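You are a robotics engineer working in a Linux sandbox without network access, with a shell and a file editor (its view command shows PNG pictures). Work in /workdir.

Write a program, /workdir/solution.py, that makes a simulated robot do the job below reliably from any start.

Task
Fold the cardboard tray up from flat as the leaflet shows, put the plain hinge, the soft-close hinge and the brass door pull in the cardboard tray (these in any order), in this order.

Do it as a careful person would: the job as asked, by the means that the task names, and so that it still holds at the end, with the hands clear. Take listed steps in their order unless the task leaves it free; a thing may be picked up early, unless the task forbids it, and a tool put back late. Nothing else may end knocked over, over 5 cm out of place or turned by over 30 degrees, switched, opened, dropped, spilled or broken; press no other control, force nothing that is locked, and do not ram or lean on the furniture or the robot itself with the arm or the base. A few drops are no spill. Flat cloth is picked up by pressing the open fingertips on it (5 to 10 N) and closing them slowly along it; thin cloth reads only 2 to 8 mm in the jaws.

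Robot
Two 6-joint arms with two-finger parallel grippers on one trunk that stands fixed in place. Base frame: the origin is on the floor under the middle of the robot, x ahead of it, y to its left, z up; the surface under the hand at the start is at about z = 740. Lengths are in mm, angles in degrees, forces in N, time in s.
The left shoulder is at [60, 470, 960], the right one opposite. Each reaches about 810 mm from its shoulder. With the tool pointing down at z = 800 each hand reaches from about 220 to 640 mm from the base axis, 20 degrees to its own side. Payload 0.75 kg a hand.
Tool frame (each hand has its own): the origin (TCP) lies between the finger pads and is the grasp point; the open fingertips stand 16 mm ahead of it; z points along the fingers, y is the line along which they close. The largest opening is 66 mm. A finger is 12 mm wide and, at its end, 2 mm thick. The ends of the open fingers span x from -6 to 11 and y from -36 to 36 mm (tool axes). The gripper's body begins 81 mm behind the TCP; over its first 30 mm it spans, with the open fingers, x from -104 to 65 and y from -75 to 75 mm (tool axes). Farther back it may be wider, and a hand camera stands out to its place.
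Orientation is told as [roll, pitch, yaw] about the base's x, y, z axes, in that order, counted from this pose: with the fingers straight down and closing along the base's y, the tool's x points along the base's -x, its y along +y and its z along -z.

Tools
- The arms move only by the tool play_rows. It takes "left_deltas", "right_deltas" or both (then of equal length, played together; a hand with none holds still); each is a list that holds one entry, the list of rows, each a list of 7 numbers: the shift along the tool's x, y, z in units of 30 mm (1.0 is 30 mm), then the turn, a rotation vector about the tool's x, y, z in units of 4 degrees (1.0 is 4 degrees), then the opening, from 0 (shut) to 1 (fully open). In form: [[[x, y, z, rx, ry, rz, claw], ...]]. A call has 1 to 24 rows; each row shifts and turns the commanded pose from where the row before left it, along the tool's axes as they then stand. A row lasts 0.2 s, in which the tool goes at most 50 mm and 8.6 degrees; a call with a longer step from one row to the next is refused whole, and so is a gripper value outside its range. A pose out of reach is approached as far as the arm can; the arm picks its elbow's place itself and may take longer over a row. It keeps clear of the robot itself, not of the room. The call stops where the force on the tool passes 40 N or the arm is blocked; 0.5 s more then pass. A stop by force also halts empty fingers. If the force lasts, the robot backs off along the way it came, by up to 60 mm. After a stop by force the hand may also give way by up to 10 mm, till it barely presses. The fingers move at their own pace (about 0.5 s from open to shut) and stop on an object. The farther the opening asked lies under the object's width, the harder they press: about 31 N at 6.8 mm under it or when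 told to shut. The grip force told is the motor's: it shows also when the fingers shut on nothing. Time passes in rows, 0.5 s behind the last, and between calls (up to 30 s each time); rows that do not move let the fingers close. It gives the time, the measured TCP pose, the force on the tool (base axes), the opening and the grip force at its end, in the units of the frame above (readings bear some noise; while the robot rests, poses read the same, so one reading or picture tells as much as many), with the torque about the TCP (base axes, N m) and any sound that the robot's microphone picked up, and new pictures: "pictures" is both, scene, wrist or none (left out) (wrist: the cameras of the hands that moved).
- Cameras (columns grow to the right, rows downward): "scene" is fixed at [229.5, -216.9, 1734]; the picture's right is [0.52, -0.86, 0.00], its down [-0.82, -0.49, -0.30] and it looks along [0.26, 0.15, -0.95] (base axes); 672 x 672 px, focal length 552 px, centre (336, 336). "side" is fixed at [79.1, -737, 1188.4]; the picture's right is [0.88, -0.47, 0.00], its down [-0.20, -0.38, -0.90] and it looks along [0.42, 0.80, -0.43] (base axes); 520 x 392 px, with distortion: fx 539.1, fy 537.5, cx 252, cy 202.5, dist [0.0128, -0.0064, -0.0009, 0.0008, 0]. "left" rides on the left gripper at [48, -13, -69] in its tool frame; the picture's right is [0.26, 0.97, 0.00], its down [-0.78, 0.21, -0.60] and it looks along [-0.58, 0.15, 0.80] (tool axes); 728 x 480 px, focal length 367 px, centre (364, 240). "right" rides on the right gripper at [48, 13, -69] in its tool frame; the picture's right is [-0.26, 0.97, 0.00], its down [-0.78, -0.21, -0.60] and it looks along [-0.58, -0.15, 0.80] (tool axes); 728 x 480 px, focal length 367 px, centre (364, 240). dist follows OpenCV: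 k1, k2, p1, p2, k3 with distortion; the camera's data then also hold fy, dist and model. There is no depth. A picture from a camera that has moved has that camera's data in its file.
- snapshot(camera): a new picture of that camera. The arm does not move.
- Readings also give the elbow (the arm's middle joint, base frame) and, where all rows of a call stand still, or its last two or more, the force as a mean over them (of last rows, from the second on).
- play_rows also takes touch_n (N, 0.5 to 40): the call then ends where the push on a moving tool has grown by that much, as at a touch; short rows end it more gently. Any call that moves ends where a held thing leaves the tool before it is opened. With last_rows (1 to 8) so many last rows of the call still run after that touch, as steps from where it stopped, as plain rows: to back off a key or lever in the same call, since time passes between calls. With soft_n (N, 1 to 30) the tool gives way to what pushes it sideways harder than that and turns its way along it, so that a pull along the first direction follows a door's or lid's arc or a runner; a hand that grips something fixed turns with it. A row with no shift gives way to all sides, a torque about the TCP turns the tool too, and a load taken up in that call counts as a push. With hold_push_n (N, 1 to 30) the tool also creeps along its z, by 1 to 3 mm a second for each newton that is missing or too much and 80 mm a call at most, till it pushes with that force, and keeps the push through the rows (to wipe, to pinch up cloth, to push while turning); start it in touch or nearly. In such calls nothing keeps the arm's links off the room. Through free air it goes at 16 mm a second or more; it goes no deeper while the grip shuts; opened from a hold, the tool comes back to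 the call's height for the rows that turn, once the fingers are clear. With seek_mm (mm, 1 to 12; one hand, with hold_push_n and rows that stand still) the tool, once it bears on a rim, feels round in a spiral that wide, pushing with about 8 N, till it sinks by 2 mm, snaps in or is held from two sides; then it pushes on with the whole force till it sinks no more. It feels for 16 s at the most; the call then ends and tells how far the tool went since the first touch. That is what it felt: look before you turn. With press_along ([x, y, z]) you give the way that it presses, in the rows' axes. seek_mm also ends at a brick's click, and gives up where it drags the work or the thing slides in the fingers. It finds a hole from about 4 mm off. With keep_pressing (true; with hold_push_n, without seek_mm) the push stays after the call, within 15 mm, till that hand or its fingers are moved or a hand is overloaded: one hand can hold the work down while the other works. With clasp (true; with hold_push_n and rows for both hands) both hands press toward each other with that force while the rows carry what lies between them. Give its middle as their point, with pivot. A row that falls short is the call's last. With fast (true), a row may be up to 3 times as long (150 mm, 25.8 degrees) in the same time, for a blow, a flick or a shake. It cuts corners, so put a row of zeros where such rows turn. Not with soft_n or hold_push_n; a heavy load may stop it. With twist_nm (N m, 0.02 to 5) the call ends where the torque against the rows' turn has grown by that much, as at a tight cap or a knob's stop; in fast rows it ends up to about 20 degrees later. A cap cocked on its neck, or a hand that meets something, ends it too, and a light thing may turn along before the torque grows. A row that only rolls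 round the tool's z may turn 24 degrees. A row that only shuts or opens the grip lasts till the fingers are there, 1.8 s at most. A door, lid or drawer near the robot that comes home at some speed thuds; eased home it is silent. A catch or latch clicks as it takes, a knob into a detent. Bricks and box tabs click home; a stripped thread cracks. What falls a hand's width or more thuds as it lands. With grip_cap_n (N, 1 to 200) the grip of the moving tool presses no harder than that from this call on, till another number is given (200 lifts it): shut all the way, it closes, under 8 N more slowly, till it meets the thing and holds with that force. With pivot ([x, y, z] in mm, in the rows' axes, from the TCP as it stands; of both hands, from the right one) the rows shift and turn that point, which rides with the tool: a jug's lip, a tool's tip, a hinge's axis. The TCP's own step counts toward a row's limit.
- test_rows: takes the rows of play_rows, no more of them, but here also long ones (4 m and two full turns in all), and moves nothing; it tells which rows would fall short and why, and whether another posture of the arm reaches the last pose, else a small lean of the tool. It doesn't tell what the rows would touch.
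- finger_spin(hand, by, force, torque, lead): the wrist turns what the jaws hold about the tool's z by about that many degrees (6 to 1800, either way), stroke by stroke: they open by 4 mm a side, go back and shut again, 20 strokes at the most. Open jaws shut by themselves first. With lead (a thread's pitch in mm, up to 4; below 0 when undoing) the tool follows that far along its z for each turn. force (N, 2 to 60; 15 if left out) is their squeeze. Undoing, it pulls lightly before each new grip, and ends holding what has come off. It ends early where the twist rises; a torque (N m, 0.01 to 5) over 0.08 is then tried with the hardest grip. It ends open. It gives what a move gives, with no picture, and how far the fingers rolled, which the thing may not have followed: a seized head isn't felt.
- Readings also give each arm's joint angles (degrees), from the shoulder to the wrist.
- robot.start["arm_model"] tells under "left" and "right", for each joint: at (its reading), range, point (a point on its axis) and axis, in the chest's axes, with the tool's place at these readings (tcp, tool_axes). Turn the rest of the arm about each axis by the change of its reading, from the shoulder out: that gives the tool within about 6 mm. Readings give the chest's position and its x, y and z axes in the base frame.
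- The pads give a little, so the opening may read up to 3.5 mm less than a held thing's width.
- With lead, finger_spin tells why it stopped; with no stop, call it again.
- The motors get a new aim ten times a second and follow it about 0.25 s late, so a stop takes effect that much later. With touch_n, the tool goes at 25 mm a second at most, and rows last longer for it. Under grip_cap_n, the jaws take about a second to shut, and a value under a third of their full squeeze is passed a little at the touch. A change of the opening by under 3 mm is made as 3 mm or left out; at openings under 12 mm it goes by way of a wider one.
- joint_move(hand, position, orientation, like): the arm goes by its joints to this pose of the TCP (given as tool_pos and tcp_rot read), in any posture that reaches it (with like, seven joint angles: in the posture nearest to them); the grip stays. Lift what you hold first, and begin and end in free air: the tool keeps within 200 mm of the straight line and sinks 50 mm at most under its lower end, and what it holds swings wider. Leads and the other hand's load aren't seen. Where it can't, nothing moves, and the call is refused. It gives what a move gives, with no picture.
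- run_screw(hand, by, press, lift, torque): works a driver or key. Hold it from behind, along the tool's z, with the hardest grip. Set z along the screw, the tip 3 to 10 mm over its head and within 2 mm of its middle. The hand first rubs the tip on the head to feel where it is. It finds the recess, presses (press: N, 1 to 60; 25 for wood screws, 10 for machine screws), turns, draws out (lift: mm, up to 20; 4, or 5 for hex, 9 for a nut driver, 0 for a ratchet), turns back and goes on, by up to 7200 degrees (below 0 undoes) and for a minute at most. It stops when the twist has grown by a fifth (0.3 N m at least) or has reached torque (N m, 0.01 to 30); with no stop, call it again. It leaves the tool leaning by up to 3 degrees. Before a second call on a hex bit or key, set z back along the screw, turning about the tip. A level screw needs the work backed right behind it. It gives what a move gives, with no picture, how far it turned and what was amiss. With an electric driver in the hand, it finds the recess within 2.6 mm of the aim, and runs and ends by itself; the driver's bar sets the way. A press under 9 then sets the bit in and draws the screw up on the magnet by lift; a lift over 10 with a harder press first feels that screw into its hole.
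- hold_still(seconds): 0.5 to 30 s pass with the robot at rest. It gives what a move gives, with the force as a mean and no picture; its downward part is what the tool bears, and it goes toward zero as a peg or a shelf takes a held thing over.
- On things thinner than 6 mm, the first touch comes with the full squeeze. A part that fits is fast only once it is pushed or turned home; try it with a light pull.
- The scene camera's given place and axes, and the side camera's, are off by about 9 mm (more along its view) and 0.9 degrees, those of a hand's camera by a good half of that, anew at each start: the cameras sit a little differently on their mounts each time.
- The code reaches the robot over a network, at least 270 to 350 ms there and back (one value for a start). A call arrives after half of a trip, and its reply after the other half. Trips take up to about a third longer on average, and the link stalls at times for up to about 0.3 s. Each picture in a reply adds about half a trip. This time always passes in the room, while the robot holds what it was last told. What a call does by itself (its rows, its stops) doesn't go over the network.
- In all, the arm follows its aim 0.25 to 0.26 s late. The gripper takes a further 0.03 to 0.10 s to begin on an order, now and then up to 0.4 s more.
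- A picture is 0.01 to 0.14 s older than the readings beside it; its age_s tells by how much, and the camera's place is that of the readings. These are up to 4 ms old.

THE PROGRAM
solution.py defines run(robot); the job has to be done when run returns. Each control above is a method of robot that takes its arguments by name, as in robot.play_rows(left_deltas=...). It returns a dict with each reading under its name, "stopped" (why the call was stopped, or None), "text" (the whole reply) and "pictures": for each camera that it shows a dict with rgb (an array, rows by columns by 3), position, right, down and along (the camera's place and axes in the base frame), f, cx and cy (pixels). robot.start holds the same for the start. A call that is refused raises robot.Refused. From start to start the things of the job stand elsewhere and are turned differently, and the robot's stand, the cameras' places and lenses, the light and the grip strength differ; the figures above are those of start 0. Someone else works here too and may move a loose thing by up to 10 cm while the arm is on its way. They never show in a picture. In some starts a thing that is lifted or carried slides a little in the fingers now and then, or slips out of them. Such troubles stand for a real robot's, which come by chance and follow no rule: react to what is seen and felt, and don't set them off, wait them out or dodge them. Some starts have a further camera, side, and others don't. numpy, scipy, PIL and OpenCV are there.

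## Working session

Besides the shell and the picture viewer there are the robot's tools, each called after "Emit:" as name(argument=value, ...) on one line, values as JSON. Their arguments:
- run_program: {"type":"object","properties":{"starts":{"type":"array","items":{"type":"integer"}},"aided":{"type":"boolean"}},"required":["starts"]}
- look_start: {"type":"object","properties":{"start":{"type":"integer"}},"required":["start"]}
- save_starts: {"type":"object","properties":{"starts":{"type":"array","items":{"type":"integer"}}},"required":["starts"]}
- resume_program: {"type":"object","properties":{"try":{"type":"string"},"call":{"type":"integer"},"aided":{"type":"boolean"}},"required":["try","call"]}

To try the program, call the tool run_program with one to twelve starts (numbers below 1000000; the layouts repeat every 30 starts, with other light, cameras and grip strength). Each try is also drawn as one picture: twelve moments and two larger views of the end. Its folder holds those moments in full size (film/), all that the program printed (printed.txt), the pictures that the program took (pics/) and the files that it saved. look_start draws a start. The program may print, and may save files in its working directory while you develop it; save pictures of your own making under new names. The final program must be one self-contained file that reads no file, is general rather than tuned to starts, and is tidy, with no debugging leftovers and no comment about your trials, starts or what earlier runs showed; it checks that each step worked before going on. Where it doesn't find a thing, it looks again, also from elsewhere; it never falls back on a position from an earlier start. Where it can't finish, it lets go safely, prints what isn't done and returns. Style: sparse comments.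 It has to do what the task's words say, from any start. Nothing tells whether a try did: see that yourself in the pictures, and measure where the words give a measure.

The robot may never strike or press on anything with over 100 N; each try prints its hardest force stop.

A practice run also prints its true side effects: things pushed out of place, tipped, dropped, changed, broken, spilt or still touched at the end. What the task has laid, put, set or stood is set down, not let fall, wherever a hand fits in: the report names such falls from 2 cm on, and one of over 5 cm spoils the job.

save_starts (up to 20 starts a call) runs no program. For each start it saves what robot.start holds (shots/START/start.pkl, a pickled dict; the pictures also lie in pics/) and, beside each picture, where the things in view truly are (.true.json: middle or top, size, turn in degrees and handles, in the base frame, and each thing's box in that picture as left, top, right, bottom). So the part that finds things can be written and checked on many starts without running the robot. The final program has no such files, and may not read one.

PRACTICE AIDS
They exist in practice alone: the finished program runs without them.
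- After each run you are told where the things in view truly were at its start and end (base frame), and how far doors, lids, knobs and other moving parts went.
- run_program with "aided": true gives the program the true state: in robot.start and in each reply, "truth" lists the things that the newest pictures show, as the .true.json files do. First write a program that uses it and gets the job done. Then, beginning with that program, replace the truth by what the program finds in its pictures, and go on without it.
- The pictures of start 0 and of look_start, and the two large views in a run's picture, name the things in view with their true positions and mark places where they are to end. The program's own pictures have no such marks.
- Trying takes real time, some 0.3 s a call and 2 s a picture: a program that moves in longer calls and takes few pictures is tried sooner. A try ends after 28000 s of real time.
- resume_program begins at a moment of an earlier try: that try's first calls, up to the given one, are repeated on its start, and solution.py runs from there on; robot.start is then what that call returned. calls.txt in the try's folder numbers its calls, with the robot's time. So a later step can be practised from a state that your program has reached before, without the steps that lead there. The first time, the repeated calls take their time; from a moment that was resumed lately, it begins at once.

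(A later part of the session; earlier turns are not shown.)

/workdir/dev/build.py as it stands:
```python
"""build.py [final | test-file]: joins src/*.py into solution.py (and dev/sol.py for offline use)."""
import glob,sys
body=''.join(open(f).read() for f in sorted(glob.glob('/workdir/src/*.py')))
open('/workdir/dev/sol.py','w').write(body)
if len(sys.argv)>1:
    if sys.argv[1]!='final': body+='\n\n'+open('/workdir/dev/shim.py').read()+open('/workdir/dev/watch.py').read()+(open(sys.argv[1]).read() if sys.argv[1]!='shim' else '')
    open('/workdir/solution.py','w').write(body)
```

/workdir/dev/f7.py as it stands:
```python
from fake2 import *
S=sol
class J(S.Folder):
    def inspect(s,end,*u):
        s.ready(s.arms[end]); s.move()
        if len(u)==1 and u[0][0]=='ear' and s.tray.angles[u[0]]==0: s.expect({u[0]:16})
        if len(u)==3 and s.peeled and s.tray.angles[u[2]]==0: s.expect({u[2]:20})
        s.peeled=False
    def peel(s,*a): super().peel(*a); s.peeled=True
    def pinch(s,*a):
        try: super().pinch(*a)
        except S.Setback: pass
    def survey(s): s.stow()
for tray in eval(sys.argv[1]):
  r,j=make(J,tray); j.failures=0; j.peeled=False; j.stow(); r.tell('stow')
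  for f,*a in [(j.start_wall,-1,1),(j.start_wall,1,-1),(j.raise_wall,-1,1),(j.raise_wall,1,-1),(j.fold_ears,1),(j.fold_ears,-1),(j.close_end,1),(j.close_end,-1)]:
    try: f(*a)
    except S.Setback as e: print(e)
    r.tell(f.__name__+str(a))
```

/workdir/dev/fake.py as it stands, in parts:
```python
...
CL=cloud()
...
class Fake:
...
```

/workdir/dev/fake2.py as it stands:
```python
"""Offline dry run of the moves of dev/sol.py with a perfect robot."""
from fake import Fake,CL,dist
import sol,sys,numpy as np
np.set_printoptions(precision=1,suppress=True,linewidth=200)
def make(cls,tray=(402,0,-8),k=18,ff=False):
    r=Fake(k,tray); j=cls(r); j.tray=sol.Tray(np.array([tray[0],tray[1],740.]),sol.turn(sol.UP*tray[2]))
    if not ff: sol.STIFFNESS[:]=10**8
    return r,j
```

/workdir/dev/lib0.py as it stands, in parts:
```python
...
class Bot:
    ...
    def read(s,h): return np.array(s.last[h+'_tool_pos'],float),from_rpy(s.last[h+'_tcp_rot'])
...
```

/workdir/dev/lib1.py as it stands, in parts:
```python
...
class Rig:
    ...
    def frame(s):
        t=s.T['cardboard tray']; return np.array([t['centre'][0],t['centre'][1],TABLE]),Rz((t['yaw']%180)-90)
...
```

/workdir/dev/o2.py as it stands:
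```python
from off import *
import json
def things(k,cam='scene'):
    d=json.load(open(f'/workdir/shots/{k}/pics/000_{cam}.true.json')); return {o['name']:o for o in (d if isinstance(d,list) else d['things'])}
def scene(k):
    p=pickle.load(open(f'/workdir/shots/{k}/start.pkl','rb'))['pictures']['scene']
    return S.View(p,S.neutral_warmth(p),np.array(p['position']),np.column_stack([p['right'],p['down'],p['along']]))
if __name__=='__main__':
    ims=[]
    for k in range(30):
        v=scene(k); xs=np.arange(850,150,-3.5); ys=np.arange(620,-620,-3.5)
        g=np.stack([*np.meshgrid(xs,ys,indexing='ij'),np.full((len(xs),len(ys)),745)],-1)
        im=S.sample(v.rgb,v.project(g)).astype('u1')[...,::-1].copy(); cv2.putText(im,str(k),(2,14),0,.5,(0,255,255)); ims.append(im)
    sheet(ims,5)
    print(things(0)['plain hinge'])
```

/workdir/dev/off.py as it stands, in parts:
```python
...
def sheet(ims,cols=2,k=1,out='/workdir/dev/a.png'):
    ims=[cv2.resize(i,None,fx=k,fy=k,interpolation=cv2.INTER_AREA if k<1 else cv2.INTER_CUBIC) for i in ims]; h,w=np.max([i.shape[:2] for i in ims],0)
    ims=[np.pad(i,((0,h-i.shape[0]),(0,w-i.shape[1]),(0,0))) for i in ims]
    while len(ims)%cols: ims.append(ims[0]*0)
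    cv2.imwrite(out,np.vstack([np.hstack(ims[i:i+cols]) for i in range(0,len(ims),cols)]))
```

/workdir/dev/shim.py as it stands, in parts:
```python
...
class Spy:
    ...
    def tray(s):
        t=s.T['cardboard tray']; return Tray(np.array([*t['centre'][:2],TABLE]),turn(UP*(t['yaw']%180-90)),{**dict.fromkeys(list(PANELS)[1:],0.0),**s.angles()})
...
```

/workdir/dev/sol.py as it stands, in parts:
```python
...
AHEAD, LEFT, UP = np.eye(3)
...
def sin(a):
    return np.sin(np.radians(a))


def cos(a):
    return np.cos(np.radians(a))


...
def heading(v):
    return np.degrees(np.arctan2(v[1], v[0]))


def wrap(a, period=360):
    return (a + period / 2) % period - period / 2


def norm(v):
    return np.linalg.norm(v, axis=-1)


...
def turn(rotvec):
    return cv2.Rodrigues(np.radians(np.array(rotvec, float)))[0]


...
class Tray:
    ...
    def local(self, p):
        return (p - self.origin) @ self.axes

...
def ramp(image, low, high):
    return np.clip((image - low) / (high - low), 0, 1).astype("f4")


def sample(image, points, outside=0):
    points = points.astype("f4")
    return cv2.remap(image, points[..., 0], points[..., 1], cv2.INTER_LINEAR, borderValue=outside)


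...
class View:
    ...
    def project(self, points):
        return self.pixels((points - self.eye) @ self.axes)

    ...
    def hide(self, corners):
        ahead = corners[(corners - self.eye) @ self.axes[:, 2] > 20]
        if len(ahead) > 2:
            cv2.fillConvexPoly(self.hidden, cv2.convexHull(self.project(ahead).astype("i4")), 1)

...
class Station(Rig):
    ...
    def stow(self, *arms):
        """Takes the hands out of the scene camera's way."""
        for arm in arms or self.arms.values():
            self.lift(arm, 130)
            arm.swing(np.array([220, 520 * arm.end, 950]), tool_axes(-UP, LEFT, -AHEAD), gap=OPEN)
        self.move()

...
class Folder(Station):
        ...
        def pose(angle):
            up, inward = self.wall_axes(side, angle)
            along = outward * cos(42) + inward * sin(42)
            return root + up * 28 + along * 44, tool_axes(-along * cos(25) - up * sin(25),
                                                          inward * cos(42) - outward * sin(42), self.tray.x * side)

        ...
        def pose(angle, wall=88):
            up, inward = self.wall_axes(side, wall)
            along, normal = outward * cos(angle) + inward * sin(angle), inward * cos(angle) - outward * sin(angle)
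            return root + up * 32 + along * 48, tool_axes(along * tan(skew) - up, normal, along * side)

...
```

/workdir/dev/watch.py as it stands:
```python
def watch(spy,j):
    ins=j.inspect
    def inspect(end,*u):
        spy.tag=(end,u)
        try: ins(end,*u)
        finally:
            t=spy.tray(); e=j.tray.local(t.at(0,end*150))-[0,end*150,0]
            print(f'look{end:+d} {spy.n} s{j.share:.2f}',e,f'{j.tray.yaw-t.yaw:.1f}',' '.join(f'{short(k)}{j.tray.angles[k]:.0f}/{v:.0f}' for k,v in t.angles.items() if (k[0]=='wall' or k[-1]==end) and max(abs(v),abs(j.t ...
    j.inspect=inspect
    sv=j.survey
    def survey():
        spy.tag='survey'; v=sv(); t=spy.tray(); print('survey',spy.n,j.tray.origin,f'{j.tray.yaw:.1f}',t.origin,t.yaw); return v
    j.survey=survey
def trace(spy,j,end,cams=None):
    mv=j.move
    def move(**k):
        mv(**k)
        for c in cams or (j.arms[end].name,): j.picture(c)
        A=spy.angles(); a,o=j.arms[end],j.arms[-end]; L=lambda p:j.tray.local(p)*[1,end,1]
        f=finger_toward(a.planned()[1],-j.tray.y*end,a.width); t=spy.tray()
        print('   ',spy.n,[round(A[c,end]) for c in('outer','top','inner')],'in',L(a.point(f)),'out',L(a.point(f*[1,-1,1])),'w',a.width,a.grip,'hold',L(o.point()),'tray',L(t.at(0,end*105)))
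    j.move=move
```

View /workdir/dev/a.png

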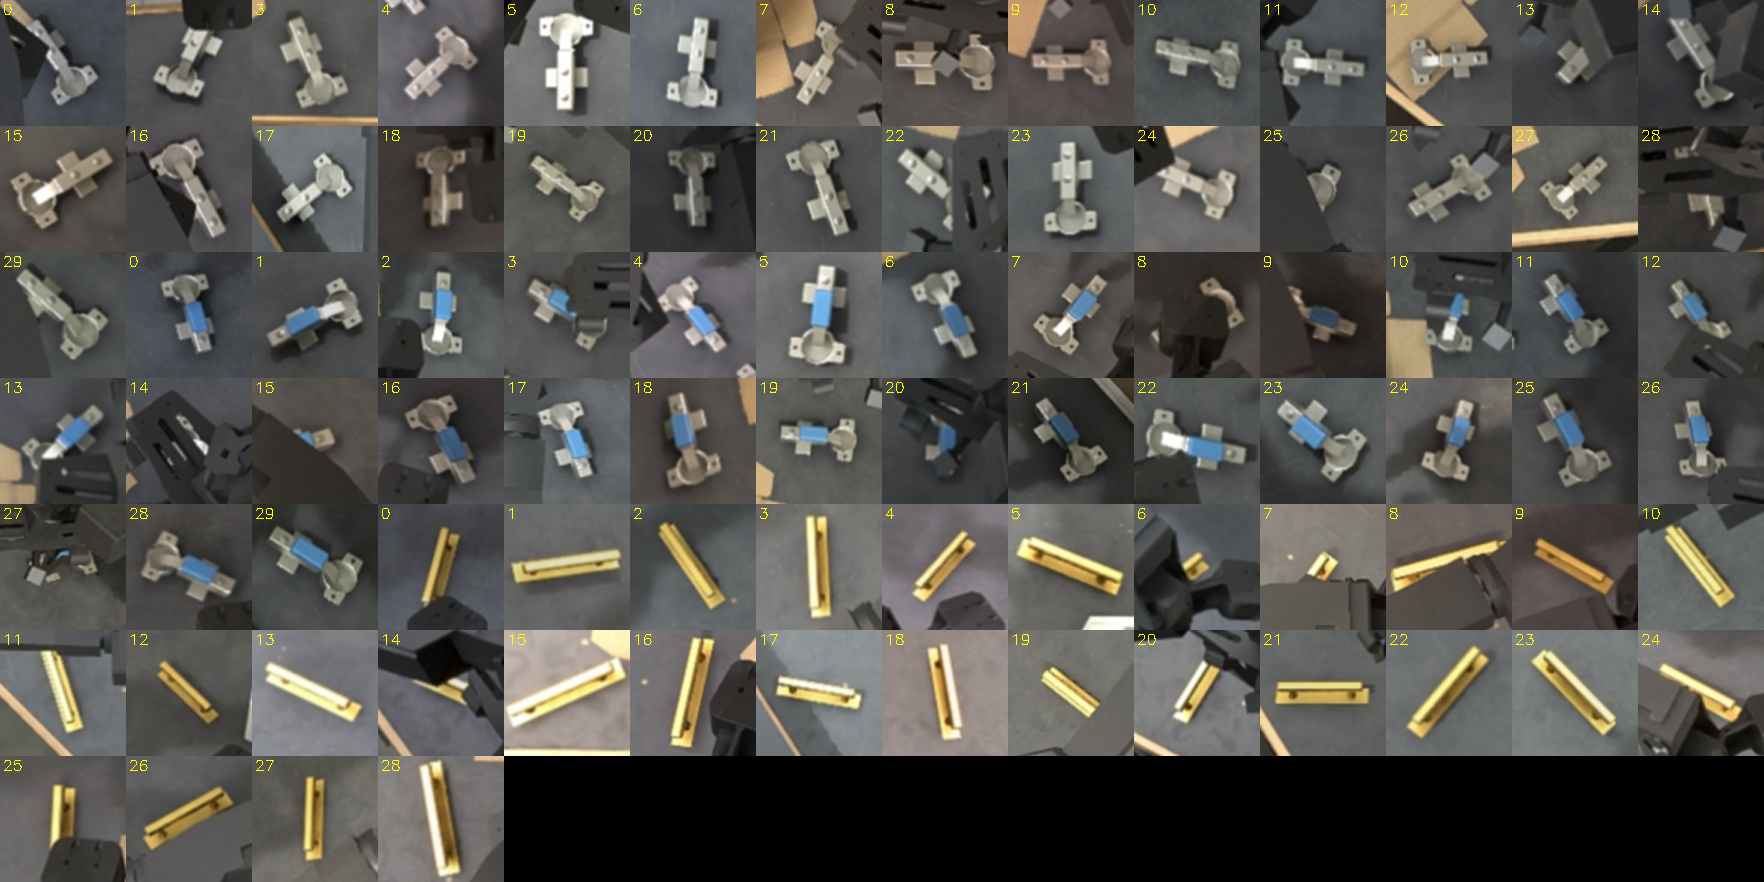

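View /workdir/dev/b.png

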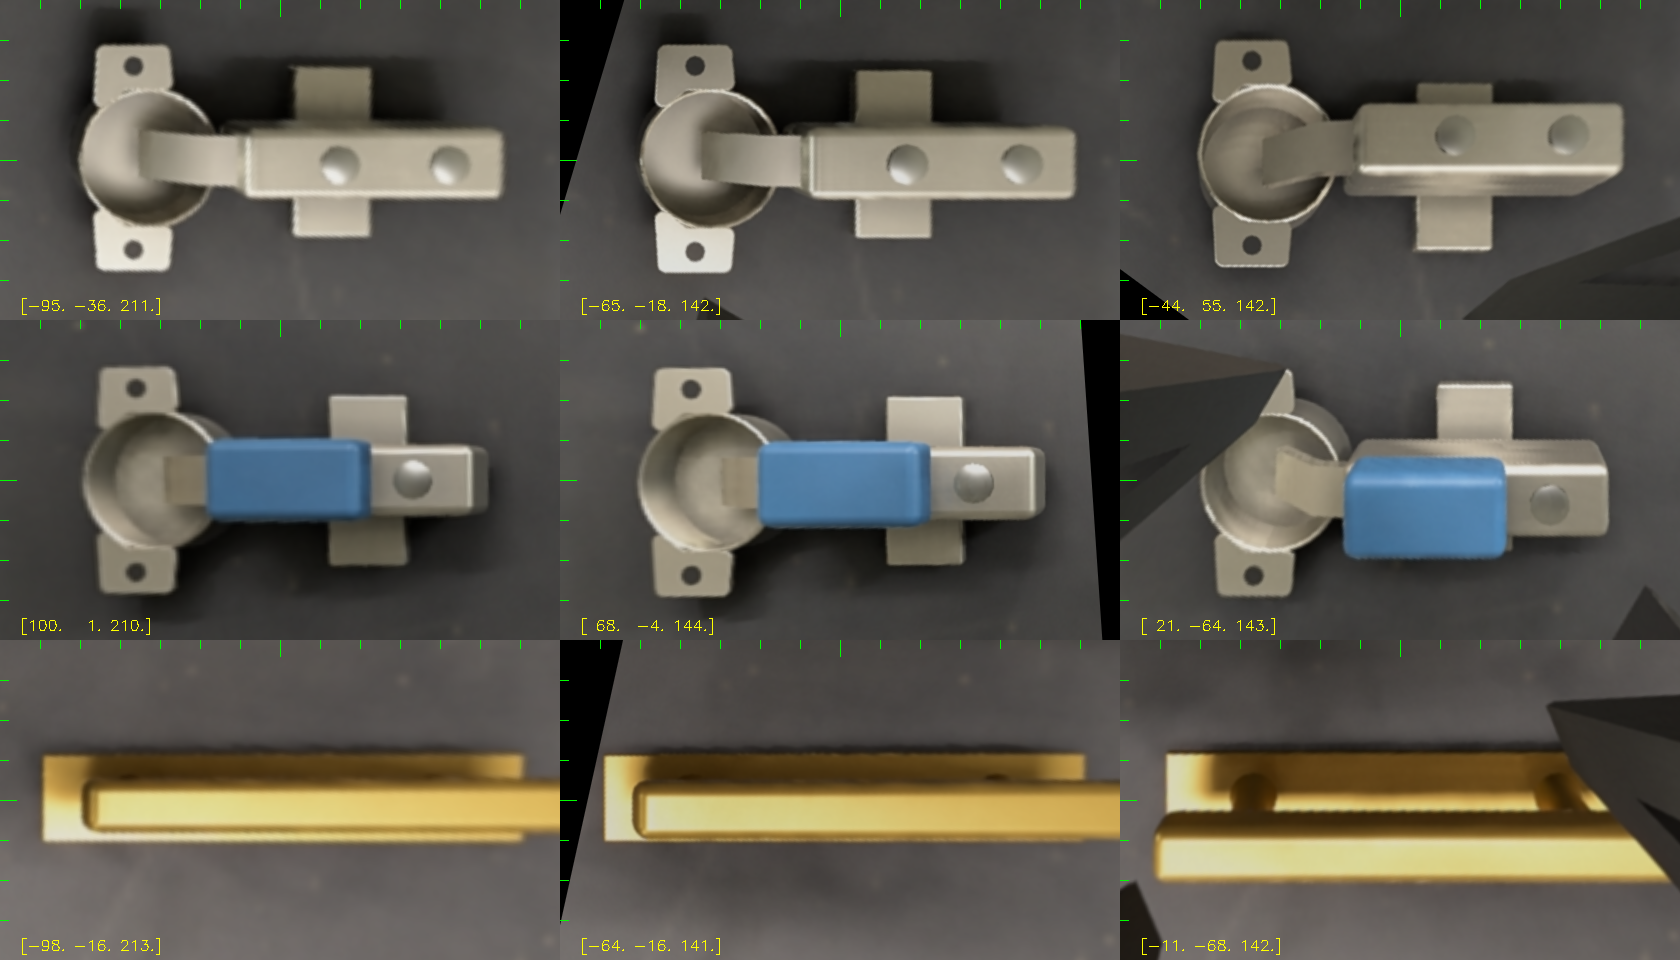

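```bash
cd /workdir/dev; cat > o4.py <<'E'
from o2 import *
S_=S
for k in range(30):
    T={}
    for cam in ('scene','side','left','right'):
        try: T={**things(k,cam),**T}
        except FileNotFoundError: pass
    s=f'{k:2d} tray {T["cardboard tray"]["centre"][:2]} {T["cardboard tray"]["yaw"]%180-90:4.0f} '
    for n in ('plain hinge','soft-close hinge','brass door pull'):
        if n not in T: s+=' | none'; continue
        c=np.array(T[n]['centre'][:2]); e=np.sign(c[1]); r=c-[60,470*e]
        s+=f' | {c[0]:4.0f} {c[1]:4.0f} y{T[n]["yaw"]:4.0f} r{S.norm(r):4.0f} a{S.wrap(T[n]["yaw"]-S.heading(r),180):4.0f}'
    print(s, [n for n in T if not n.startswith('cardboard') and n not in('plain hinge','soft-close hinge','brass door pull')])
E
python3 o4.py
cat > f10.py <<'E'
"""Low envelope of the hands in the fold, in the tray's frame."""
from fake2 import *
import fake,cv2
S=sol
exec(open('f7.py').read().split('for tray in')[0])
pts=[]
FING=np.array([(x,y,z) for z in np.arange(-60,17,8.) for x in (-3-(16-z)*.35,11+(16-z)*.2) for y in (0,)])
pr=Fake.play_rows
def play(s,**kw):
    R={h:kw[h+'_deltas'][0] for h in ('left','right') if h+'_deltas' in kw}
    for i in range(len(list(R.values())[0])):
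        r=pr(s,**{h+'_deltas':[[rows[i]]] for h,rows in R.items()},**{k:v for k,v in kw.items() if 'deltas' not in k})
        for h,rows in R.items():
            p,Q=s.pose[h]; g=rows[i][6]*33
            F=np.vstack([FING+np.outer(sg*(g+k*(3+np.minimum(16-FING[:,2],50)*.5)),[0,1,0]) for sg in(1,-1) for k in (0,1)])
            A=p+np.vstack([CL,F])@Q.T; pts.append(A[A[:,2]<740+45])
    return r
Fake.play_rows=play
r,j=make(J,(402,0,-7.5)); j.failures=0; j.peeled=False; j.stow()
for f,*a in [(j.start_wall,-1,1),(j.start_wall,1,-1),(j.raise_wall,-1,1),(j.raise_wall,1,-1),(j.fold_ears,1),(j.fold_ears,-1),(j.close_end,1),(j.close_end,-1)]:
    f(*a)
P=j.tray.local(np.vstack(pts))
for y in range(-400,400,25):
    s=f'{y:5d}'
    for h in (15,25,35,45):
        m=(P[:,1]>=y)&(P[:,1]<y+25)&(P[:,2]<h)
        s+=f'   z<{h}: '+(f'{P[m,0].min():5.0f}{P[m,0].max():5.0f}' if m.any() else ' '*10)
    if '0' in s[5:].replace('z<','') or True: print(s)
E
python3 build.py; python3 f10.py | grep -v 'z<45: *$'
```

```text
 0 tray [416.0, -23.0]  -13  |  403 -289 y  65 r 388 a  37 |  571 -290 y-138 r 542 a  23 |  528  352 y  22 r 483 a  36 []
 1 tray [416.0, 42.0]   11  |  298 -306 y 155 r 289 a -60 |  452 -349 y -64 r 410 a -81 |  434  341 y  94 r 396 a -67 []
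 2 tray [515.0, -40.0]   11  |  373 -331 y  75 r 342 a  51 |  575 -315 y   1 r 538 a -16 |  573  327 y  43 r 533 a  59 []
 3 tray [445.0, -77.0]    8  |  303 -306 y  20 r 293 a -14 |  433 -369 y  58 r 386 a  43 |  439  362 y   7 r 394 a  23 []
 4 tray [442.0, 4.0]  -20  |  467 -430 y-179 r 409 a  -5 |  501 -318 y -95 r 466 a  66 |  507  392 y  13 r 454 a  23 []
 5 tray [465.0, 70.0]  -20  |  408 -274 y -69 r 399 a  82 |  527 -347 y 103 r 483 a  88 |  671  287 y  -3 r 638 a  14 []
 6 tray [512.0, -14.0]    8  |  412 -295 y  66 r 393 a  40 |  614 -300 y -84 r 579 a  79 |  405  382 y  28 r 356 a  42 []
 7 tray [424.0, -13.0]  -35  |  392 -236 y-177 r 406 a -32 |  577 -264 y  -3 r 557 a -25 |  368  292 y   2 r 356 a  32 []
 8 tray [438.0, 51.0]   13  |  400 -253 y  96 r 403 a  63 |  614 -283 y 128 r 585 a -71 |  404  340 y 113 r 368 a -46 []
 9 tray [485.0, -56.0]   -7  |  404 -314 y 106 r 378 a  82 |  590 -456 y -97 r 530 a  81 |  584  318 y-104 r 546 a -88 []
10 tray [421.0, -18.0]    7  |  400 -309 y  83 r 376 a  58 |  519 -251 y  -6 r 509 a -32 |  385  341 y  47 r 350 a  69 []
11 tray [435.0, 85.0]  -33  |  460 -278 y -52 r 444 a -78 |  572 -342 y  76 r 528 a  62 |  294  345 y  63 r 265 a -89 []
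12 tray [404.0, -126.0]  -13  |  360 -323 y -50 r 334 a -76 |  599 -327 y  67 r 558 a  52 |  635  371 y  81 r 583 a -89 []
13 tray [437.0, -127.0]    6  |  429 -455 y 140 r 369 a -42 |  579 -336 y -42 r 536 a -56 |  669  255 y-111 r 646 a  88 []
14 tray [388.0, -56.0]    2  |  418 -345 y  84 r 379 a  65 |  547 -290 y -54 r 519 a -74 |  334  304 y 118 r 320 a -31 []
15 tray [384.0, 147.0]   -7  |  303 -202 y -58 r 362 a  74 |  564 -251 y -73 r 550 a  84 |  248  351 y -65 r 222 a -33 []
16 tray [499.0, 50.0]  -20  |  457 -346 y-137 r 416 a  26 |  634 -267 y-138 r 609 a  23 |  406  280 y-169 r 395 a  40 []
17 tray [415.0, 132.0]  -32  |  258 -238 y-175 r 305 a -45 |  502 -236 y-107 r 500 a  45 |  259  342 y 136 r 237 a -11 []
18 tray [444.0, -6.0]   10  |  343 -306 y  -1 r 327 a -31 |  554 -272 y-169 r 532 a -11 |  368  429 y  -5 r 311 a   3 []
19 tray [371.0, -11.0]  -26  |  360 -417 y  34 r 305 a  24 |  420 -280 y  67 r 407 a  39 |  370  339 y-144 r 337 a  59 []
20 tray [414.0, 4.0]  -38  |  403 -423 y-154 r 346 a  18 |  494 -300 y-158 r 466 a   1 |  345  301 y   3 r 331 a  34 []
21 tray [496.0, 96.0]  -29  |  406 -265 y-105 r 402 a  44 |  649 -162 y  89 r 665 a  61 |  368  345 y -32 r 332 a -10 []
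22 tray [393.0, -15.0]  -22  |  352 -278 y 134 r 349 a -79 |  601 -301 y -18 r 567 a -35 |  345  375 y-136 r 300 a  62 []
23 tray [482.0, 45.0]  -21  |  408 -333 y 156 r 374 a -45 |  542 -381 y-155 r 490 a  15 |  402  422 y  15 r 345 a  23 []
24 tray [489.0, -72.0]   -2  |  467 -331 y 129 r 430 a -70 |  722 -201 y  41 r 715 a  19 |  439  322 y -58 r 407 a -37 []
25 tray [505.0, 27.0]    3  |  422 -342 y  73 r 384 a  54 |  578 -353 y  36 r 531 a  23 |  541  306 y-169 r 508 a  30 []
26 tray [368.0, -124.0]   10  |  417 -429 y 133 r 359 a -54 |  616 -349 y  18 r 569 a   6 |  561  311 y 139 r 526 a -23 []
27 tray [426.0, -88.0]   15  |  349 -348 y -56 r 314 a -79 |  532 -454 y  99 r 472 a -83 |  477  390 y   2 r 425 a  13 []
28 tray [504.0, 21.0]   -8  |  319 -236 y 180 r 349 a -42 |  600 -259 y-127 r 580 a  32 |  414  286 y-178 r 399 a  29 []
29 tray [422.0, 8.0]   14  |  465 -287 y  74 r 444 a  50 |  575 -320 y  84 r 536 a  68 |  360  385 y 105 r 312 a -59 []Traceback (most recent call last):
  File "/workdir/dev/f10.py", line 21, in <module>
    f(*a)
    ~^^^^
  File "/workdir/dev/sol.py", line 1092, in close_end
    self.latch(end)
    ~~~~~~~~~~^^^^^
  File "/workdir/dev/sol.py", line 1053, in latch
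    seen, share, _ = fit_tray(self.hand_view(holder), self.tray, ridge, SPREAD, [("wall", -1)])
                              ~~~~~~~~~~~~~~^^^^^^^^
  File "/workdir/dev/sol.py", line 735, in hand_view
    view, other = hand_view(arm, self.picture(arm.name), arm.q, arm.width), self.arms[-arm.end]
                  ~~~~~~~~~^^^^^^^^^^^^^^^^^^^^^^^^^^^^^^^^^^^^^^^^^^^^^^^
  File "/workdir/dev/sol.py", line 537, in hand_view
    view = View(picture, arm.neutral, p + axes @ eye, axes @ camera)
  File "/workdir/dev/sol.py", line 378, in __init__
    self.focal = np.array([picture["f"], picture.get("fy", picture["f"])])
                           ~~~~~~~^^^^^
TypeError: 'NoneType' object is not subscriptable
```

```bash
cd /workdir/dev; sed -i "s/^r,j=make(J,(402,0,-7.5));/S.fit_tray=lambda v,t,*a,**k:(t,0,0); J.hand_view=lambda s,a:None\nr,j=make(J,(402,0,-7.5));/" f10.py; python3 f10.py 2>&1 | grep -v 'z<45: *$'
cat > o5.py <<'E'
from o2 import *
# colour statistics of the items, card and table in the scene pictures
for k in range(30):
    v=scene(k); T=things(k); s=f'{k:2d} n{v.neutral:5.2f}'
    L=np.log(v.rgb+12); a=L[...,0]-L[...,2]-v.neutral; g=L[...,0]-L[...,1]-v.neutral/2; l=v.rgb.mean(2)
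    for n in ('cardboard tray','plain hinge','brass door pull'):
        if 'box' not in T.get(n,{}): s+=' | '+' '*40; continue
        b=T[n]['box']; sl=np.s_[b[1]:b[3],b[0]:b[2]]; bg=np.percentile(l[sl],25)
        m=(a[sl]>.25) if n!='plain hinge' else (l[sl]>1.5*bg)&(a[sl]<.35)
        if m.sum()<30: s+=' | '+' '*40; continue
        q=lambda x:' '.join(f'{t:.2f}' for t in np.percentile(x[sl][m],[15,50,85]))
        s+=f' | a {q(a)} g {np.median(g[sl][m]):.2f} l {np.median(l[sl][m]):3.0f}/{bg:3.0f}'
    print(s)
E
python3 o5.py
```

```text
Traceback (most recent call last):
  File "/workdir/dev/f10.py", line 22, in <module>
    f(*a)
    ~^^^^
  File "/workdir/dev/sol.py", line 1094, in close_end
    self.confirm(outer, 82)
    ~~~~~~~~~~~~^^^^^^^^^^^
  File "/workdir/dev/sol.py", line 788, in confirm
    raise Setback(f"the {crease[0]} crease stands at only {self.tray.angles[crease]:.0f} degrees")
sol.Setback: the outer crease stands at only 52 degrees
 0 n-0.11 | a 0.42 0.46 0.49 g 0.19 l 117/ 77 | a 0.10 0.11 0.13 g 0.04 l 137/ 61 | a 0.50 0.74 0.93 g 0.20 l  91/ 65
 1 n-0.01 | a 0.42 0.46 0.48 g 0.16 l 114/106 | a 0.06 0.07 0.09 g 0.01 l 170/ 75 | a 0.30 0.48 0.70 g 0.09 l 160/ 95
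 2 n-0.04 | a 0.39 0.41 0.44 g 0.14 l 180/140 |                                          | a 0.49 0.70 0.83 g 0.15 l 142/ 83
 3 n 0.03 | a 0.38 0.41 0.46 g 0.15 l 155/133 | a 0.06 0.09 0.10 g 0.01 l 160/ 80 | a 0.31 0.61 0.88 g 0.14 l 138/114
 4 n-0.01 | a 0.36 0.41 0.46 g 0.19 l 177/136 | a 0.07 0.10 0.12 g 0.06 l 165/ 86 | a 0.34 0.56 0.87 g 0.16 l 139/105
 5 n 0.03 | a 0.32 0.42 0.45 g 0.14 l 172/147 | a -0.02 0.01 0.06 g -0.01 l 237/106 | a 0.34 0.66 0.89 g 0.15 l 146/ 93
 6 n-0.07 | a 0.38 0.40 0.45 g 0.15 l 188/140 | a 0.08 0.09 0.10 g 0.02 l 201/ 96 | a 0.45 0.64 0.91 g 0.15 l 129/ 95
 7 n 0.09 | a 0.39 0.46 0.48 g 0.16 l 128/111 | a 0.05 0.08 0.12 g 0.01 l 169/ 83 | a 0.32 0.53 0.88 g 0.10 l 143/105
 8 n 0.11 | a 0.40 0.45 0.47 g 0.18 l 111/ 88 | a -0.01 0.10 0.13 g 0.03 l 130/ 69 | a 0.31 0.41 0.57 g 0.07 l 154/ 72
 9 n 0.11 | a 0.40 0.42 0.45 g 0.19 l 156/132 | a 0.07 0.10 0.13 g 0.06 l 136/ 71 | a 0.50 0.71 0.86 g 0.20 l 121/ 69
10 n-0.04 | a 0.42 0.48 0.51 g 0.16 l 104/ 95 | a 0.09 0.12 0.14 g 0.02 l 138/ 70 | a 0.43 0.53 0.70 g 0.08 l 164/ 98
11 n-0.06 | a 0.40 0.46 0.48 g 0.17 l 126/100 | a 0.07 0.10 0.11 g 0.02 l 145/ 71 | a 0.30 0.43 0.65 g 0.08 l 189/106
12 n 0.01 | a 0.40 0.42 0.48 g 0.14 l 147/ 97 | a 0.08 0.10 0.16 g 0.01 l 149/ 82 | a 0.50 0.68 0.86 g 0.15 l 120/ 69
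13 n-0.04 | a 0.38 0.41 0.43 g 0.16 l 168/149 | a 0.09 0.14 0.15 g 0.04 l 131/ 69 | a 0.28 0.38 0.54 g 0.06 l 205/116
14 n-0.06 | a 0.40 0.42 0.44 g 0.18 l 143/126 | a 0.08 0.12 0.14 g 0.04 l 110/ 49 | a 0.33 0.53 0.77 g 0.13 l 121/ 87
15 n 0.11 | a 0.29 0.37 0.41 g 0.13 l 204/195 | a 0.01 0.11 0.13 g 0.02 l 144/ 73 | a 0.29 0.44 0.69 g 0.03 l 189/151
16 n 0.01 | a 0.40 0.44 0.47 g 0.18 l 141/118 | a 0.06 0.10 0.12 g 0.04 l 146/ 65 | a 0.33 0.59 0.88 g 0.14 l 136/ 94
17 n-0.06 | a 0.36 0.39 0.46 g 0.13 l 202/154 | a 0.08 0.10 0.11 g 0.02 l 183/ 98 | a 0.33 0.56 0.76 g 0.10 l 181/115
18 n 0.11 | a 0.37 0.39 0.41 g 0.16 l 176/156 | a 0.07 0.12 0.14 g 0.04 l 103/ 51 | a 0.34 0.57 0.92 g 0.12 l 142/129
19 n 0.06 | a 0.37 0.42 0.46 g 0.13 l 150/121 | a 0.05 0.09 0.11 g -0.01 l 158/ 77 | a 0.27 0.39 0.68 g 0.02 l 181/111
20 n-0.02 | a 0.39 0.41 0.42 g 0.15 l 162/144 | a 0.06 0.10 0.12 g 0.01 l  98/ 43 | a 0.42 0.65 0.79 g 0.14 l 155/111
21 n-0.01 | a 0.39 0.41 0.42 g 0.14 l 166/ 64 | a 0.07 0.11 0.12 g 0.01 l 157/ 74 | a 0.50 0.70 0.82 g 0.14 l 152/117
22 n-0.02 | a 0.41 0.46 0.48 g 0.16 l 109/103 | a 0.07 0.09 0.10 g 0.01 l 173/ 70 | a 0.45 0.60 0.91 g 0.13 l 125/103
23 n-0.02 | a 0.38 0.42 0.46 g 0.14 l 150/123 | a 0.07 0.08 0.10 g 0.01 l 175/ 88 | a 0.29 0.59 0.93 g 0.11 l 147/116
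24 n 0.04 | a 0.36 0.41 0.45 g 0.15 l 157/121 | a 0.06 0.09 0.11 g 0.02 l 177/ 94 | a 0.29 0.38 0.72 g 0.09 l 165/ 92
25 n 0.01 | a 0.40 0.42 0.45 g 0.16 l 162/142 | a 0.08 0.11 0.12 g 0.03 l 120/ 55 | a 0.38 0.54 0.97 g 0.13 l 111/ 62
26 n-0.01 | a 0.39 0.41 0.45 g 0.16 l 168/142 | a 0.04 0.12 0.14 g 0.03 l 135/ 73 | a 0.52 0.73 0.95 g 0.17 l 116/ 83
27 n 0.08 | a 0.37 0.39 0.45 g 0.12 l 171/116 | a 0.03 0.08 0.10 g -0.01 l 155/ 82 | a 0.46 0.59 0.91 g 0.12 l 122/ 90
28 n 0.04 | a 0.39 0.40 0.41 g 0.16 l 169/159 | a 0.08 0.12 0.15 g 0.04 l 108/ 42 | a 0.39 0.74 1.06 g 0.20 l  90/ 91
29 n 0.01 | a 0.38 0.42 0.46 g 0.12 l 123/ 98 | a 0.05 0.09 0.11 g -0.01 l 138/ 61 |                                         
```

Emit:
save_starts(starts=[30,31,32,33,34,35,36,37,38,39,40,41,42,43,44,45,46,47,48,49])

```text
shots/30: start.pkl, pics/000_scene.true.json, pics/000_right.true.json, pics/000_left.true.json, pics/000_side.true.json
shots/31: start.pkl, pics/000_scene.true.json, pics/000_right.true.json, pics/000_left.true.json, pics/000_side.true.json
shots/32: start.pkl, pics/000_scene.true.json, pics/000_right.true.json, pics/000_left.true.json, pics/000_side.true.json
shots/33: start.pkl, pics/000_scene.true.json, pics/000_right.true.json, pics/000_left.true.json, pics/000_side.true.json
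shots/34: start.pkl, pics/000_scene.true.json, pics/000_right.true.json, pics/000_left.true.json, pics/000_side.true.json
shots/35: start.pkl, pics/000_scene.true.json, pics/000_right.true.json, pics/000_left.true.json, pics/000_side.true.json
shots/36: start.pkl, pics/000_scene.true.json, pics/000_right.true.json, pics/000_left.true.json, pics/000_side.true.json
shots/37: start.pkl, pics/000_scene.true.json, pics/000_right.true.json, pics/000_left.true.json, pics/000_side.true.json
shots/38: start.pkl, pics/000_scene.true.json, pics/000_right.true.json, pics/000_left.true.json, pics/000_side.true.json
shots/39: start.pkl, pics/000_scene.true.json, pics/000_right.true.json, pics/000_left.true.json, pics/000_side.true.json
shots/40: start.pkl, pics/000_scene.true.json, pics/000_right.true.json, pics/000_left.true.json, pics/000_side.true.json
shots/41: start.pkl, pics/000_scene.true.json, pics/000_right.true.json, pics/000_left.true.json, pics/000_side.true.json
shots/42: start.pkl, pics/000_scene.true.json, pics/000_right.true.json, pics/000_left.true.json, pics/000_side.true.json
shots/43: start.pkl, pics/000_scene.true.json, pics/000_right.true.json, pics/000_left.true.json, pics/000_side.true.json
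shots/44: start.pkl, pics/000_scene.true.json, pics/000_right.true.json, pics/000_left.true.json, pics/000_side.true.json
shots/45: start.pkl, pics/000_scene.true.json, pics/000_right.true.json, pics/000_left.true.json, pics/000_side.true.json
shots/46: start.pkl, pics/000_scene.true.json, pics/000_right.true.json, pics/000_left.true.json, pics/000_side.true.json
shots/47: start.pkl, pics/000_scene.true.json, pics/000_right.true.json, pics/000_left.true.json, pics/000_side.true.json
shots/48: start.pkl, pics/000_scene.true.json, pics/000_right.true.json, pics/000_left.true.json, pics/000_side.true.json
shots/49: start.pkl, pics/000_scene.true.json, pics/000_right.true.json, pics/000_left.true.json, pics/000_side.true.json
```

```bash
cd /workdir/dev; sed -i "s/J.hand_view=lambda s,a:None/J.hand_view=lambda s,a:None; J.confirm=lambda *a:None/" f10.py; python3 f10.py 2>&1 | grep -v 'z<45: *$'
```

```text
 -325   z<15:              z<25:              z<35:              z<45:    84  174
 -300   z<15:              z<25:   149  174   z<35:    22  187   z<45:   -24  187
 -275   z<15:   -16  148   z<25:   -19  171   z<35:   -32  179   z<45:   -36  185
 -250   z<15:   -15  143   z<25:   -16  191   z<35:   -18  191   z<45:   -53  200
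 -225   z<15:   -13  140   z<25:   -15  150   z<35:   -18  188   z<45:   -19  197
 -200   z<15:    77  132   z<25:    74  136   z<35:    -6  189   z<45:   -14  189
 -175   z<15:   -14  117   z<25:   -15  122   z<35:   -98  127   z<45:  -102  150
 -150   z<15:   -12   97   z<25:   -15  108   z<35:   -98  112   z<45:  -102  117
 -125   z<15:    77  101   z<25:    37  106   z<35:    -8  108   z<45:   -61  172
 -100   z<15:     2  150   z<25:    -1  156   z<35:   -11  168   z<45:   -66  168
  -75   z<15:   -36  138   z<25:   -70  144   z<35:   -73  157   z<45:   -75  163
  -50   z<15:   -67  -13   z<25:   -69  -10   z<35:   -70   -7   z<45:   -72   59
  -25   z<15:   -65  -45   z<25:   -67  -43   z<35:   -69  -40   z<45:   -70  -37
    0   z<15:    45   64   z<25:    43   67   z<35:    42   69   z<45:    40   72
   25   z<15:   -38   66   z<25:   -40   70   z<35:   -41   72   z<45:   -43   75
   50   z<15:  -143   -2   z<25:  -149   72   z<35:  -155   78   z<45:  -166   81
   75   z<15:  -144  -10   z<25:  -155    2   z<35:  -161   55   z<45:  -171   58
  100   z<15:  -103  -76   z<25:  -105   53   z<35:  -106   56   z<45:  -109   61
  125   z<15:   -13   14   z<25:  -108   18   z<35:  -113   95   z<45:  -118  103
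  150   z<15:  -119   11   z<25:  -124   15   z<35:  -128   95   z<45:  -133   99
  175   z<15:  -134  -75   z<25:  -137  -71   z<35:  -191   14   z<45:  -191   17
  200   z<15:  -139   16   z<25:  -153   20   z<35:  -191   23   z<45:  -199   62
  225   z<15:  -138   17   z<25:  -174   22   z<35:  -188   41   z<45:  -199   51
  250   z<15:   -15   14   z<25:  -174   20   z<35:  -181   30   z<45:  -187   45
  275   z<15:              z<25:              z<35:  -180 -133   z<45:  -187   28
```

```bash
cd /workdir; cat > src/bb_things.py <<'E'


# ---------------------------------------------------------------- the hinges and the pull

def block(x0, x1, half_width, z0, z1):
    return np.array(list(itertools.product((x0, x1), (-half_width, half_width), (z0, z1))), float)


CUP = np.array([(-33 + 17.5 * cos(a), 17.5 * sin(a), z) for a in range(0, 360, 30) for z in (0, 11.5)])
SHAPES = {"hinge": [CUP, block(-46, -27, 28, 10, 11.5), block(-33, -11, 6, 6, 17), block(-11, 50, 8, 4, 19),
                    block(8, 28, 22, 0, 4)],
          "pull": [block(-60, 60, 11, 0, 2.5), block(-53, 53, 5.5, 19, 28)]}
CELL, PLAN_HEIGHT, MARGIN = 2, 11, 42


class Thing:
    """A hinge or the pull, lying level."""

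    def __init__(self, kind, origin, yaw):
        self.kind, self.origin, self.yaw = kind, origin, yaw
        self.axis = turn(UP * yaw)[:, 0]
        self.parts = [origin + part @ turn(UP * yaw).T for part in SHAPES[kind]]
        self.corners = np.vstack(self.parts)

    def distance(self, other):
        def spine(thing):
            return thing.origin[:2] + np.outer(np.linspace(-50, 50, 11), thing.axis[:2])

        return norm(spine(self)[:, None] - spine(other)).min()


def thing_votes(view, kind, centre, reach):
    """A plan of the table round the centre: 0.5 for what looks like that kind of thing, -0.5 for the rest."""
    xs, ys = (CELL * np.arange(-r // CELL - MARGIN, r // CELL + MARGIN + 1) for r in reach)
    grid = centre + UP * PLAN_HEIGHT + xs[:, None, None] * AHEAD + ys[None, :, None] * LEFT
    pixels = view.project(grid)
    seen = ((grid - view.eye) @ view.axes[:, 2] > 30) & (sample(view.hidden, pixels, 1) == 0)
    red, green, blue = np.log(view.rgb + 12).transpose(2, 0, 1)
    warmth, yellow, light = (red - blue - view.neutral).astype("f4"), 2 * green - red - blue, view.rgb.mean(2)
    grey = np.abs(warmth) < 0.07
    if kind == "pull":
        looks = sample(ramp(yellow - np.median(yellow[grey]), 0.14, 0.26) * ramp(warmth, 0.1, 0.25), pixels)
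    else:
        level, warmth, light = np.median(light[grey]), sample(warmth, pixels), sample(light, pixels)
        ground = cv2.medianBlur(np.where(seen, np.where(warmth > 0.25, level * 0.6, light), level).astype("u1"), 55)
        looks = np.maximum(ramp((light + 5) / (ground + 5.0), 1.2, 1.6) * ramp(warmth, 0.3, 0.2), ramp(warmth, -0.2, -0.4))
    return ((looks - 0.5) * seen).astype("f4")


def search_thing(view, guess, reach, turns):
    """Slides a thing's silhouette over the plan; returns the best score, up to 1, and the thing there."""
    votes, found = thing_votes(view, guess.kind, guess.origin, reach), []
    for yaw in guess.yaw + np.array(turns):
        shape = np.zeros((2 * MARGIN + 1,) * 2, "u1")
        for part in Thing(guess.kind, guess.origin, yaw).parts:
            depth = guess.origin[2] + PLAN_HEIGHT - view.eye[2]
            shadow = view.eye + (part - view.eye) * depth / (part[:, 2:] - view.eye[2])
            cells = np.round(((shadow - guess.origin)[:, 1::-1] / CELL + MARGIN) * 8).astype("i4")
            cv2.fillConvexPoly(shape, cv2.convexHull(cells), 1, shift=3)
        ring = cv2.dilate(shape, np.ones((9, 9), "u1")) - shape
        scores = cv2.matchTemplate(votes, (shape / shape.sum() - ring / ring.sum()).astype("f4"), cv2.TM_CCORR)
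        cell = np.array(np.unravel_index(scores.argmax(), scores.shape)) - np.array(scores.shape) // 2
        found.append((scores.max(), yaw, CELL * cell))
    score, yaw, shift = max(found, key=lambda f: f[0])
    return score, Thing(guess.kind, guess.origin + np.r_[shift, 0], wrap(yaw))


def find_thing(view, kind, centre, reach):
    _, rough = search_thing(view, Thing(kind, centre, 0), reach, range(0, 360, 10))
    return search_thing(view, rough, (16, 16), [flip + d for flip in (0, 180) for d in range(-10, 11, 2)])
E
cd dev; python3 build.py; cat > o6.py <<'E'
from o2 import *
import sys,time
ims=[]
for k in eval(sys.argv[1]):
    v=scene(k); T=things(k); s=f'{k:2d}'; t0=time.time()
    for kind,names in (('pull',['brass door pull']),('hinge',['plain hinge','soft-close hinge'])):
        for i in range(len(names)+1):
            sc,t=S.find_thing(v,kind,np.array([510,0,740.]),(320,560)); v.hide(t.origin+(t.corners-t.origin)*1.2)
            c=[(S.norm(t.origin[:2]-T[n]['centre'][:2]),S.wrap(t.yaw-T[n]['yaw'],360 if kind=='hinge' else 180)) for n in names if n in T]
            d,a=min(c) if c else (999,0)
            s+=f' | {kind[0]} {sc:.2f} '+(f'{d:3.0f} {a:4.0f}' if d<45 else f'X{t.origin[0]:.0f},{t.origin[1]:.0f}'.ljust(8))
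    print(s)
print(time.time()-t0)
E
python3 o6.py 'range(50)'
```

```text
 0 | p 0.79  19    0 | p 0.29  34   -2 | h 0.68  15    0 | h 0.64  13   -1 | h 0.49 X750,-264
 1 | p 0.73  12    0 | p 0.33  21   -4 | h 0.65  18   -2 | h 0.58  16   -1 | h 0.50 X194,-344
 2 | p 0.91   9    1 | p 0.34  14    1 | h 0.70   9    3 | h 0.50 X748,-112 | h 0.54 X732,142
 3 | p 0.68   1    1 | p 0.30  17   -1 | h 0.78   2    0 | h 0.51 X716,-110 | h 0.45 X696,-302
 4 | p 0.89  15    1 | p 0.28   1    1 | h 0.74  14   -1 | h 0.71  16   -1 | h 0.49 X304,-176
 5 | p 0.88  39    1 | p 0.22 X254,-436 | h 0.63  40   -1 | h 0.65  39    1 | h 0.51 X654,-152
 6 | p 0.27  31   18 | p 0.30  17   20 | h 0.79  13    2 | h 0.71  14    0 | h 0.52 X788,-22
 7 | p 0.18 X418,290 | p 0.33  38   14 | h 0.70  15   -1 | h 0.60  15   -1 | h 0.48 X740,-176
 8 | p 0.54  12    3 | p 0.33  20    5 | h 0.65   6    0 | h 0.54 X694,80  | h 0.53 X696,194
 9 | p 0.91  27    0 | p 0.27  34    4 | h 0.69  23    2 | h 0.57  30   -5 | h 0.50 X780,-254
10 | p 0.92  20    1 | p 0.36  32   -1 | h 0.67  10   -1 | h 0.58 X616,114 | h 0.53 X690,302
11 | p 0.67  19   -1 | p 0.33  12   -1 | h 0.73  17    0 | h 0.73  15    0 | h 0.53 X306,-562
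12 | p 0.88  12   -1 | p 0.28  29    5 | h 0.87   5    0 | h 0.60  10    3 | h 0.49 X766,-146
13 | p 0.48  11    1 | p 0.32   9    5 | h 0.61  13   -2 | h 0.49 X706,-120 | h 0.50 X742,-316
14 | p 0.23  37   -4 | p 0.29 X322,260 | h 0.57  23   -2 | h 0.50 X634,-108 | h 0.52 X596,138
15 | p 0.44  21   -5 | p 0.34  17   -1 | h 0.67  22    0 | h 0.52 X684,106 | h 0.49 X664,-86
16 | p 0.91  13   -1 | p 0.33  13   -3 | h 0.67  13   -2 | h 0.64  12    1 | h 0.50 X764,-94
17 | p 0.59  21    0 | p 0.29  31    2 | h 0.75  14    1 | h 0.68  10   -3 | h 0.51 X636,4  
18 | p 0.52  12   -5 | p 0.29  13   -3 | h 0.80  10    1 | h 0.68   6    1 | h 0.52 X208,-358
19 | p 0.58 X410,362 | p 0.34  34    2 | h 0.72  17   -1 | h 0.70  17    0 | h 0.51 X672,62 
20 | p 0.46  31    7 | p 0.26  29   13 | h 0.74  17   -2 | h 0.51 X708,-274 | h 0.47 X212,-266
21 | p 0.90   5    2 | p 0.30  10   -2 | h 0.76  16   -1 | h 0.73  14    1 | h 0.51 X828,-168
22 | p 0.90  24    0 | p 0.33  21   -4 | h 0.69  23    0 | h 0.55 X326,174 | h 0.51 X716,124
23 | p 0.67  11    1 | p 0.31  18    3 | h 0.72   6    1 | h 0.68   4    0 | h 0.51 X708,-84
24 | p 0.63  33   -2 | p 0.30  27    0 | h 0.70  22   -1 | h 0.69  23   -1 | h 0.50 X778,-56
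25 | p 0.48  25    1 | p 0.33  16   -1 | h 0.70  14    0 | h 0.50 X762,-156 | h 0.54 X690,222
26 | p 0.89   3   -1 | p 0.27  16    3 | h 0.57 X624,50  | h 0.57 X676,214 | h 0.61  11    1
27 | p 0.89   6    0 | p 0.30  19   -4 | h 0.61   6    2 | h 0.50 X302,-190 | h 0.49 X740,-286
28 | p 0.51  30    0 | p 0.30  16    2 | h 0.73  28    1 | h 0.50 X652,60  | h 0.49 X728,-134
29 | p 0.20 X648,-460 | p 0.20 X458,-530 | h 0.73   9    2 | h 0.69   7    2 | h 0.52 X706,240
30 | p 0.91  30    0 | p 0.34 X560,386 | h 0.73  29    1 | h 0.58  29    2 | h 0.49 X278,-50
31 | p 0.46  30    2 | p 0.33  18    4 | h 0.75   6    2 | h 0.51 X704,-130 | h 0.51 X654,66 
32 | p 0.92  13   -1 | p 0.35  19    1 | h 0.70  13   -1 | h 0.66  14    1 | h 0.53 X198,-372
33 | p 0.79  29    1 | p 0.32 X486,368 | h 0.66  19    0 | h 0.61  22    0 | h 0.50 X226,-486
34 | p 0.90  13    1 | p 0.32   1    1 | h 0.65  14   -1 | h 0.64  11   -1 | h 0.65 X202,-558
35 | p 0.90  20    1 | p 0.33  35   -1 | h 0.56  17    1 | h 0.55 X716,70  | h 0.46 X694,-188
36 | p 0.33  19    0 | p 0.34  22    2 | h 0.80  23    0 | h 0.60  26    0 | h 0.51 X678,-508
37 | p 0.91  26    0 | p 0.32  18    2 | h 0.72  27    1 | h 0.64 X186,-548 | h 0.53  26    1
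38 | p 0.93  12    1 | p 0.36   3    3 | h 0.71  16    0 | h 0.62  14    0 | h 0.51 X692,108
39 | p 0.52   8    0 | p 0.36  16   -2 | h 0.67   0    1 | h 0.63   3    0 | h 0.48 X680,-24
40 | p 0.35  22    1 | p 0.36  33   -1 | h 0.74   7    0 | h 0.71   8   -1 | h 0.52 X700,-112
41 | p 0.14 X304,390 | p 0.35 X310,404 | h 0.63  26    4 | h 0.51 X746,220 | h 0.47 X778,-206
42 | p 0.90  17   -1 | p 0.29   8    3 | h 0.83  13   -2 | h 0.66  13   -1 | h 0.56 X228,-540
43 | p 0.92  27   -1 | p 0.33  21    1 | h 0.77  10    0 | h 0.51 X762,-306 | h 0.50 X534,64 
44 | p 0.29  16   -2 | p 0.34  16   -2 | h 0.65  17    0 | h 0.58  19    0 | h 0.52 X610,100
45 | p 0.87  28    1 | p 0.33  28    3 | h 0.71  21    0 | h 0.48 X226,236 | h 0.51 X630,132
46 | p 0.43  40    1 | p 0.32  29    3 | h 0.78   9    0 | h 0.70   9    1 | h 0.51 X798,-76
47 | p 0.21  16    2 | p 0.35  28    4 | h 0.66  10   -1 | h 0.68   8   -1 | h 0.47 X228,56 
48 | p 0.85  20   -1 | p 0.29  32   -3 | h 0.51 X590,226 | h 0.49 X622,58  | h 0.49 X710,-128
49 | p 0.25   7    0 | p 0.36  10   -2 | h 0.53 X646,176 | h 0.50 X714,-196 | h 0.50 X652,2  
0.671701192855835
```

```bash
cd /workdir/dev; cat > o7.py <<'E'
from o2 import *
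import sys
ims=[]
for k in eval(sys.argv[1]):
    v=scene(k); c=np.array([510,0,740.]); xs,ys=(2*np.arange(-r//2-42,r//2+43) for r in (320,560))
    g=c+[0,0,11]+xs[:,None,None]*S.AHEAD+ys[None,:,None]*S.LEFT
    ims.append(S.sample(v.rgb,v.project(g)).astype('u1')[::-1,::-1,::-1].copy())
    h,p=(S.thing_votes(v,kd,c,(320,560)) for kd in('hinge','pull'))
    n=lambda x:np.clip((x-x.min())*255,0,255).astype('u1')[::-1,::-1]
    ims.append(np.dstack([n(h),n(h),np.maximum(n(h),n(p))]))
sheet(ims,2,1.1)
E
python3 o7.py '[26,34,18]'
```

```text
(no output)
```

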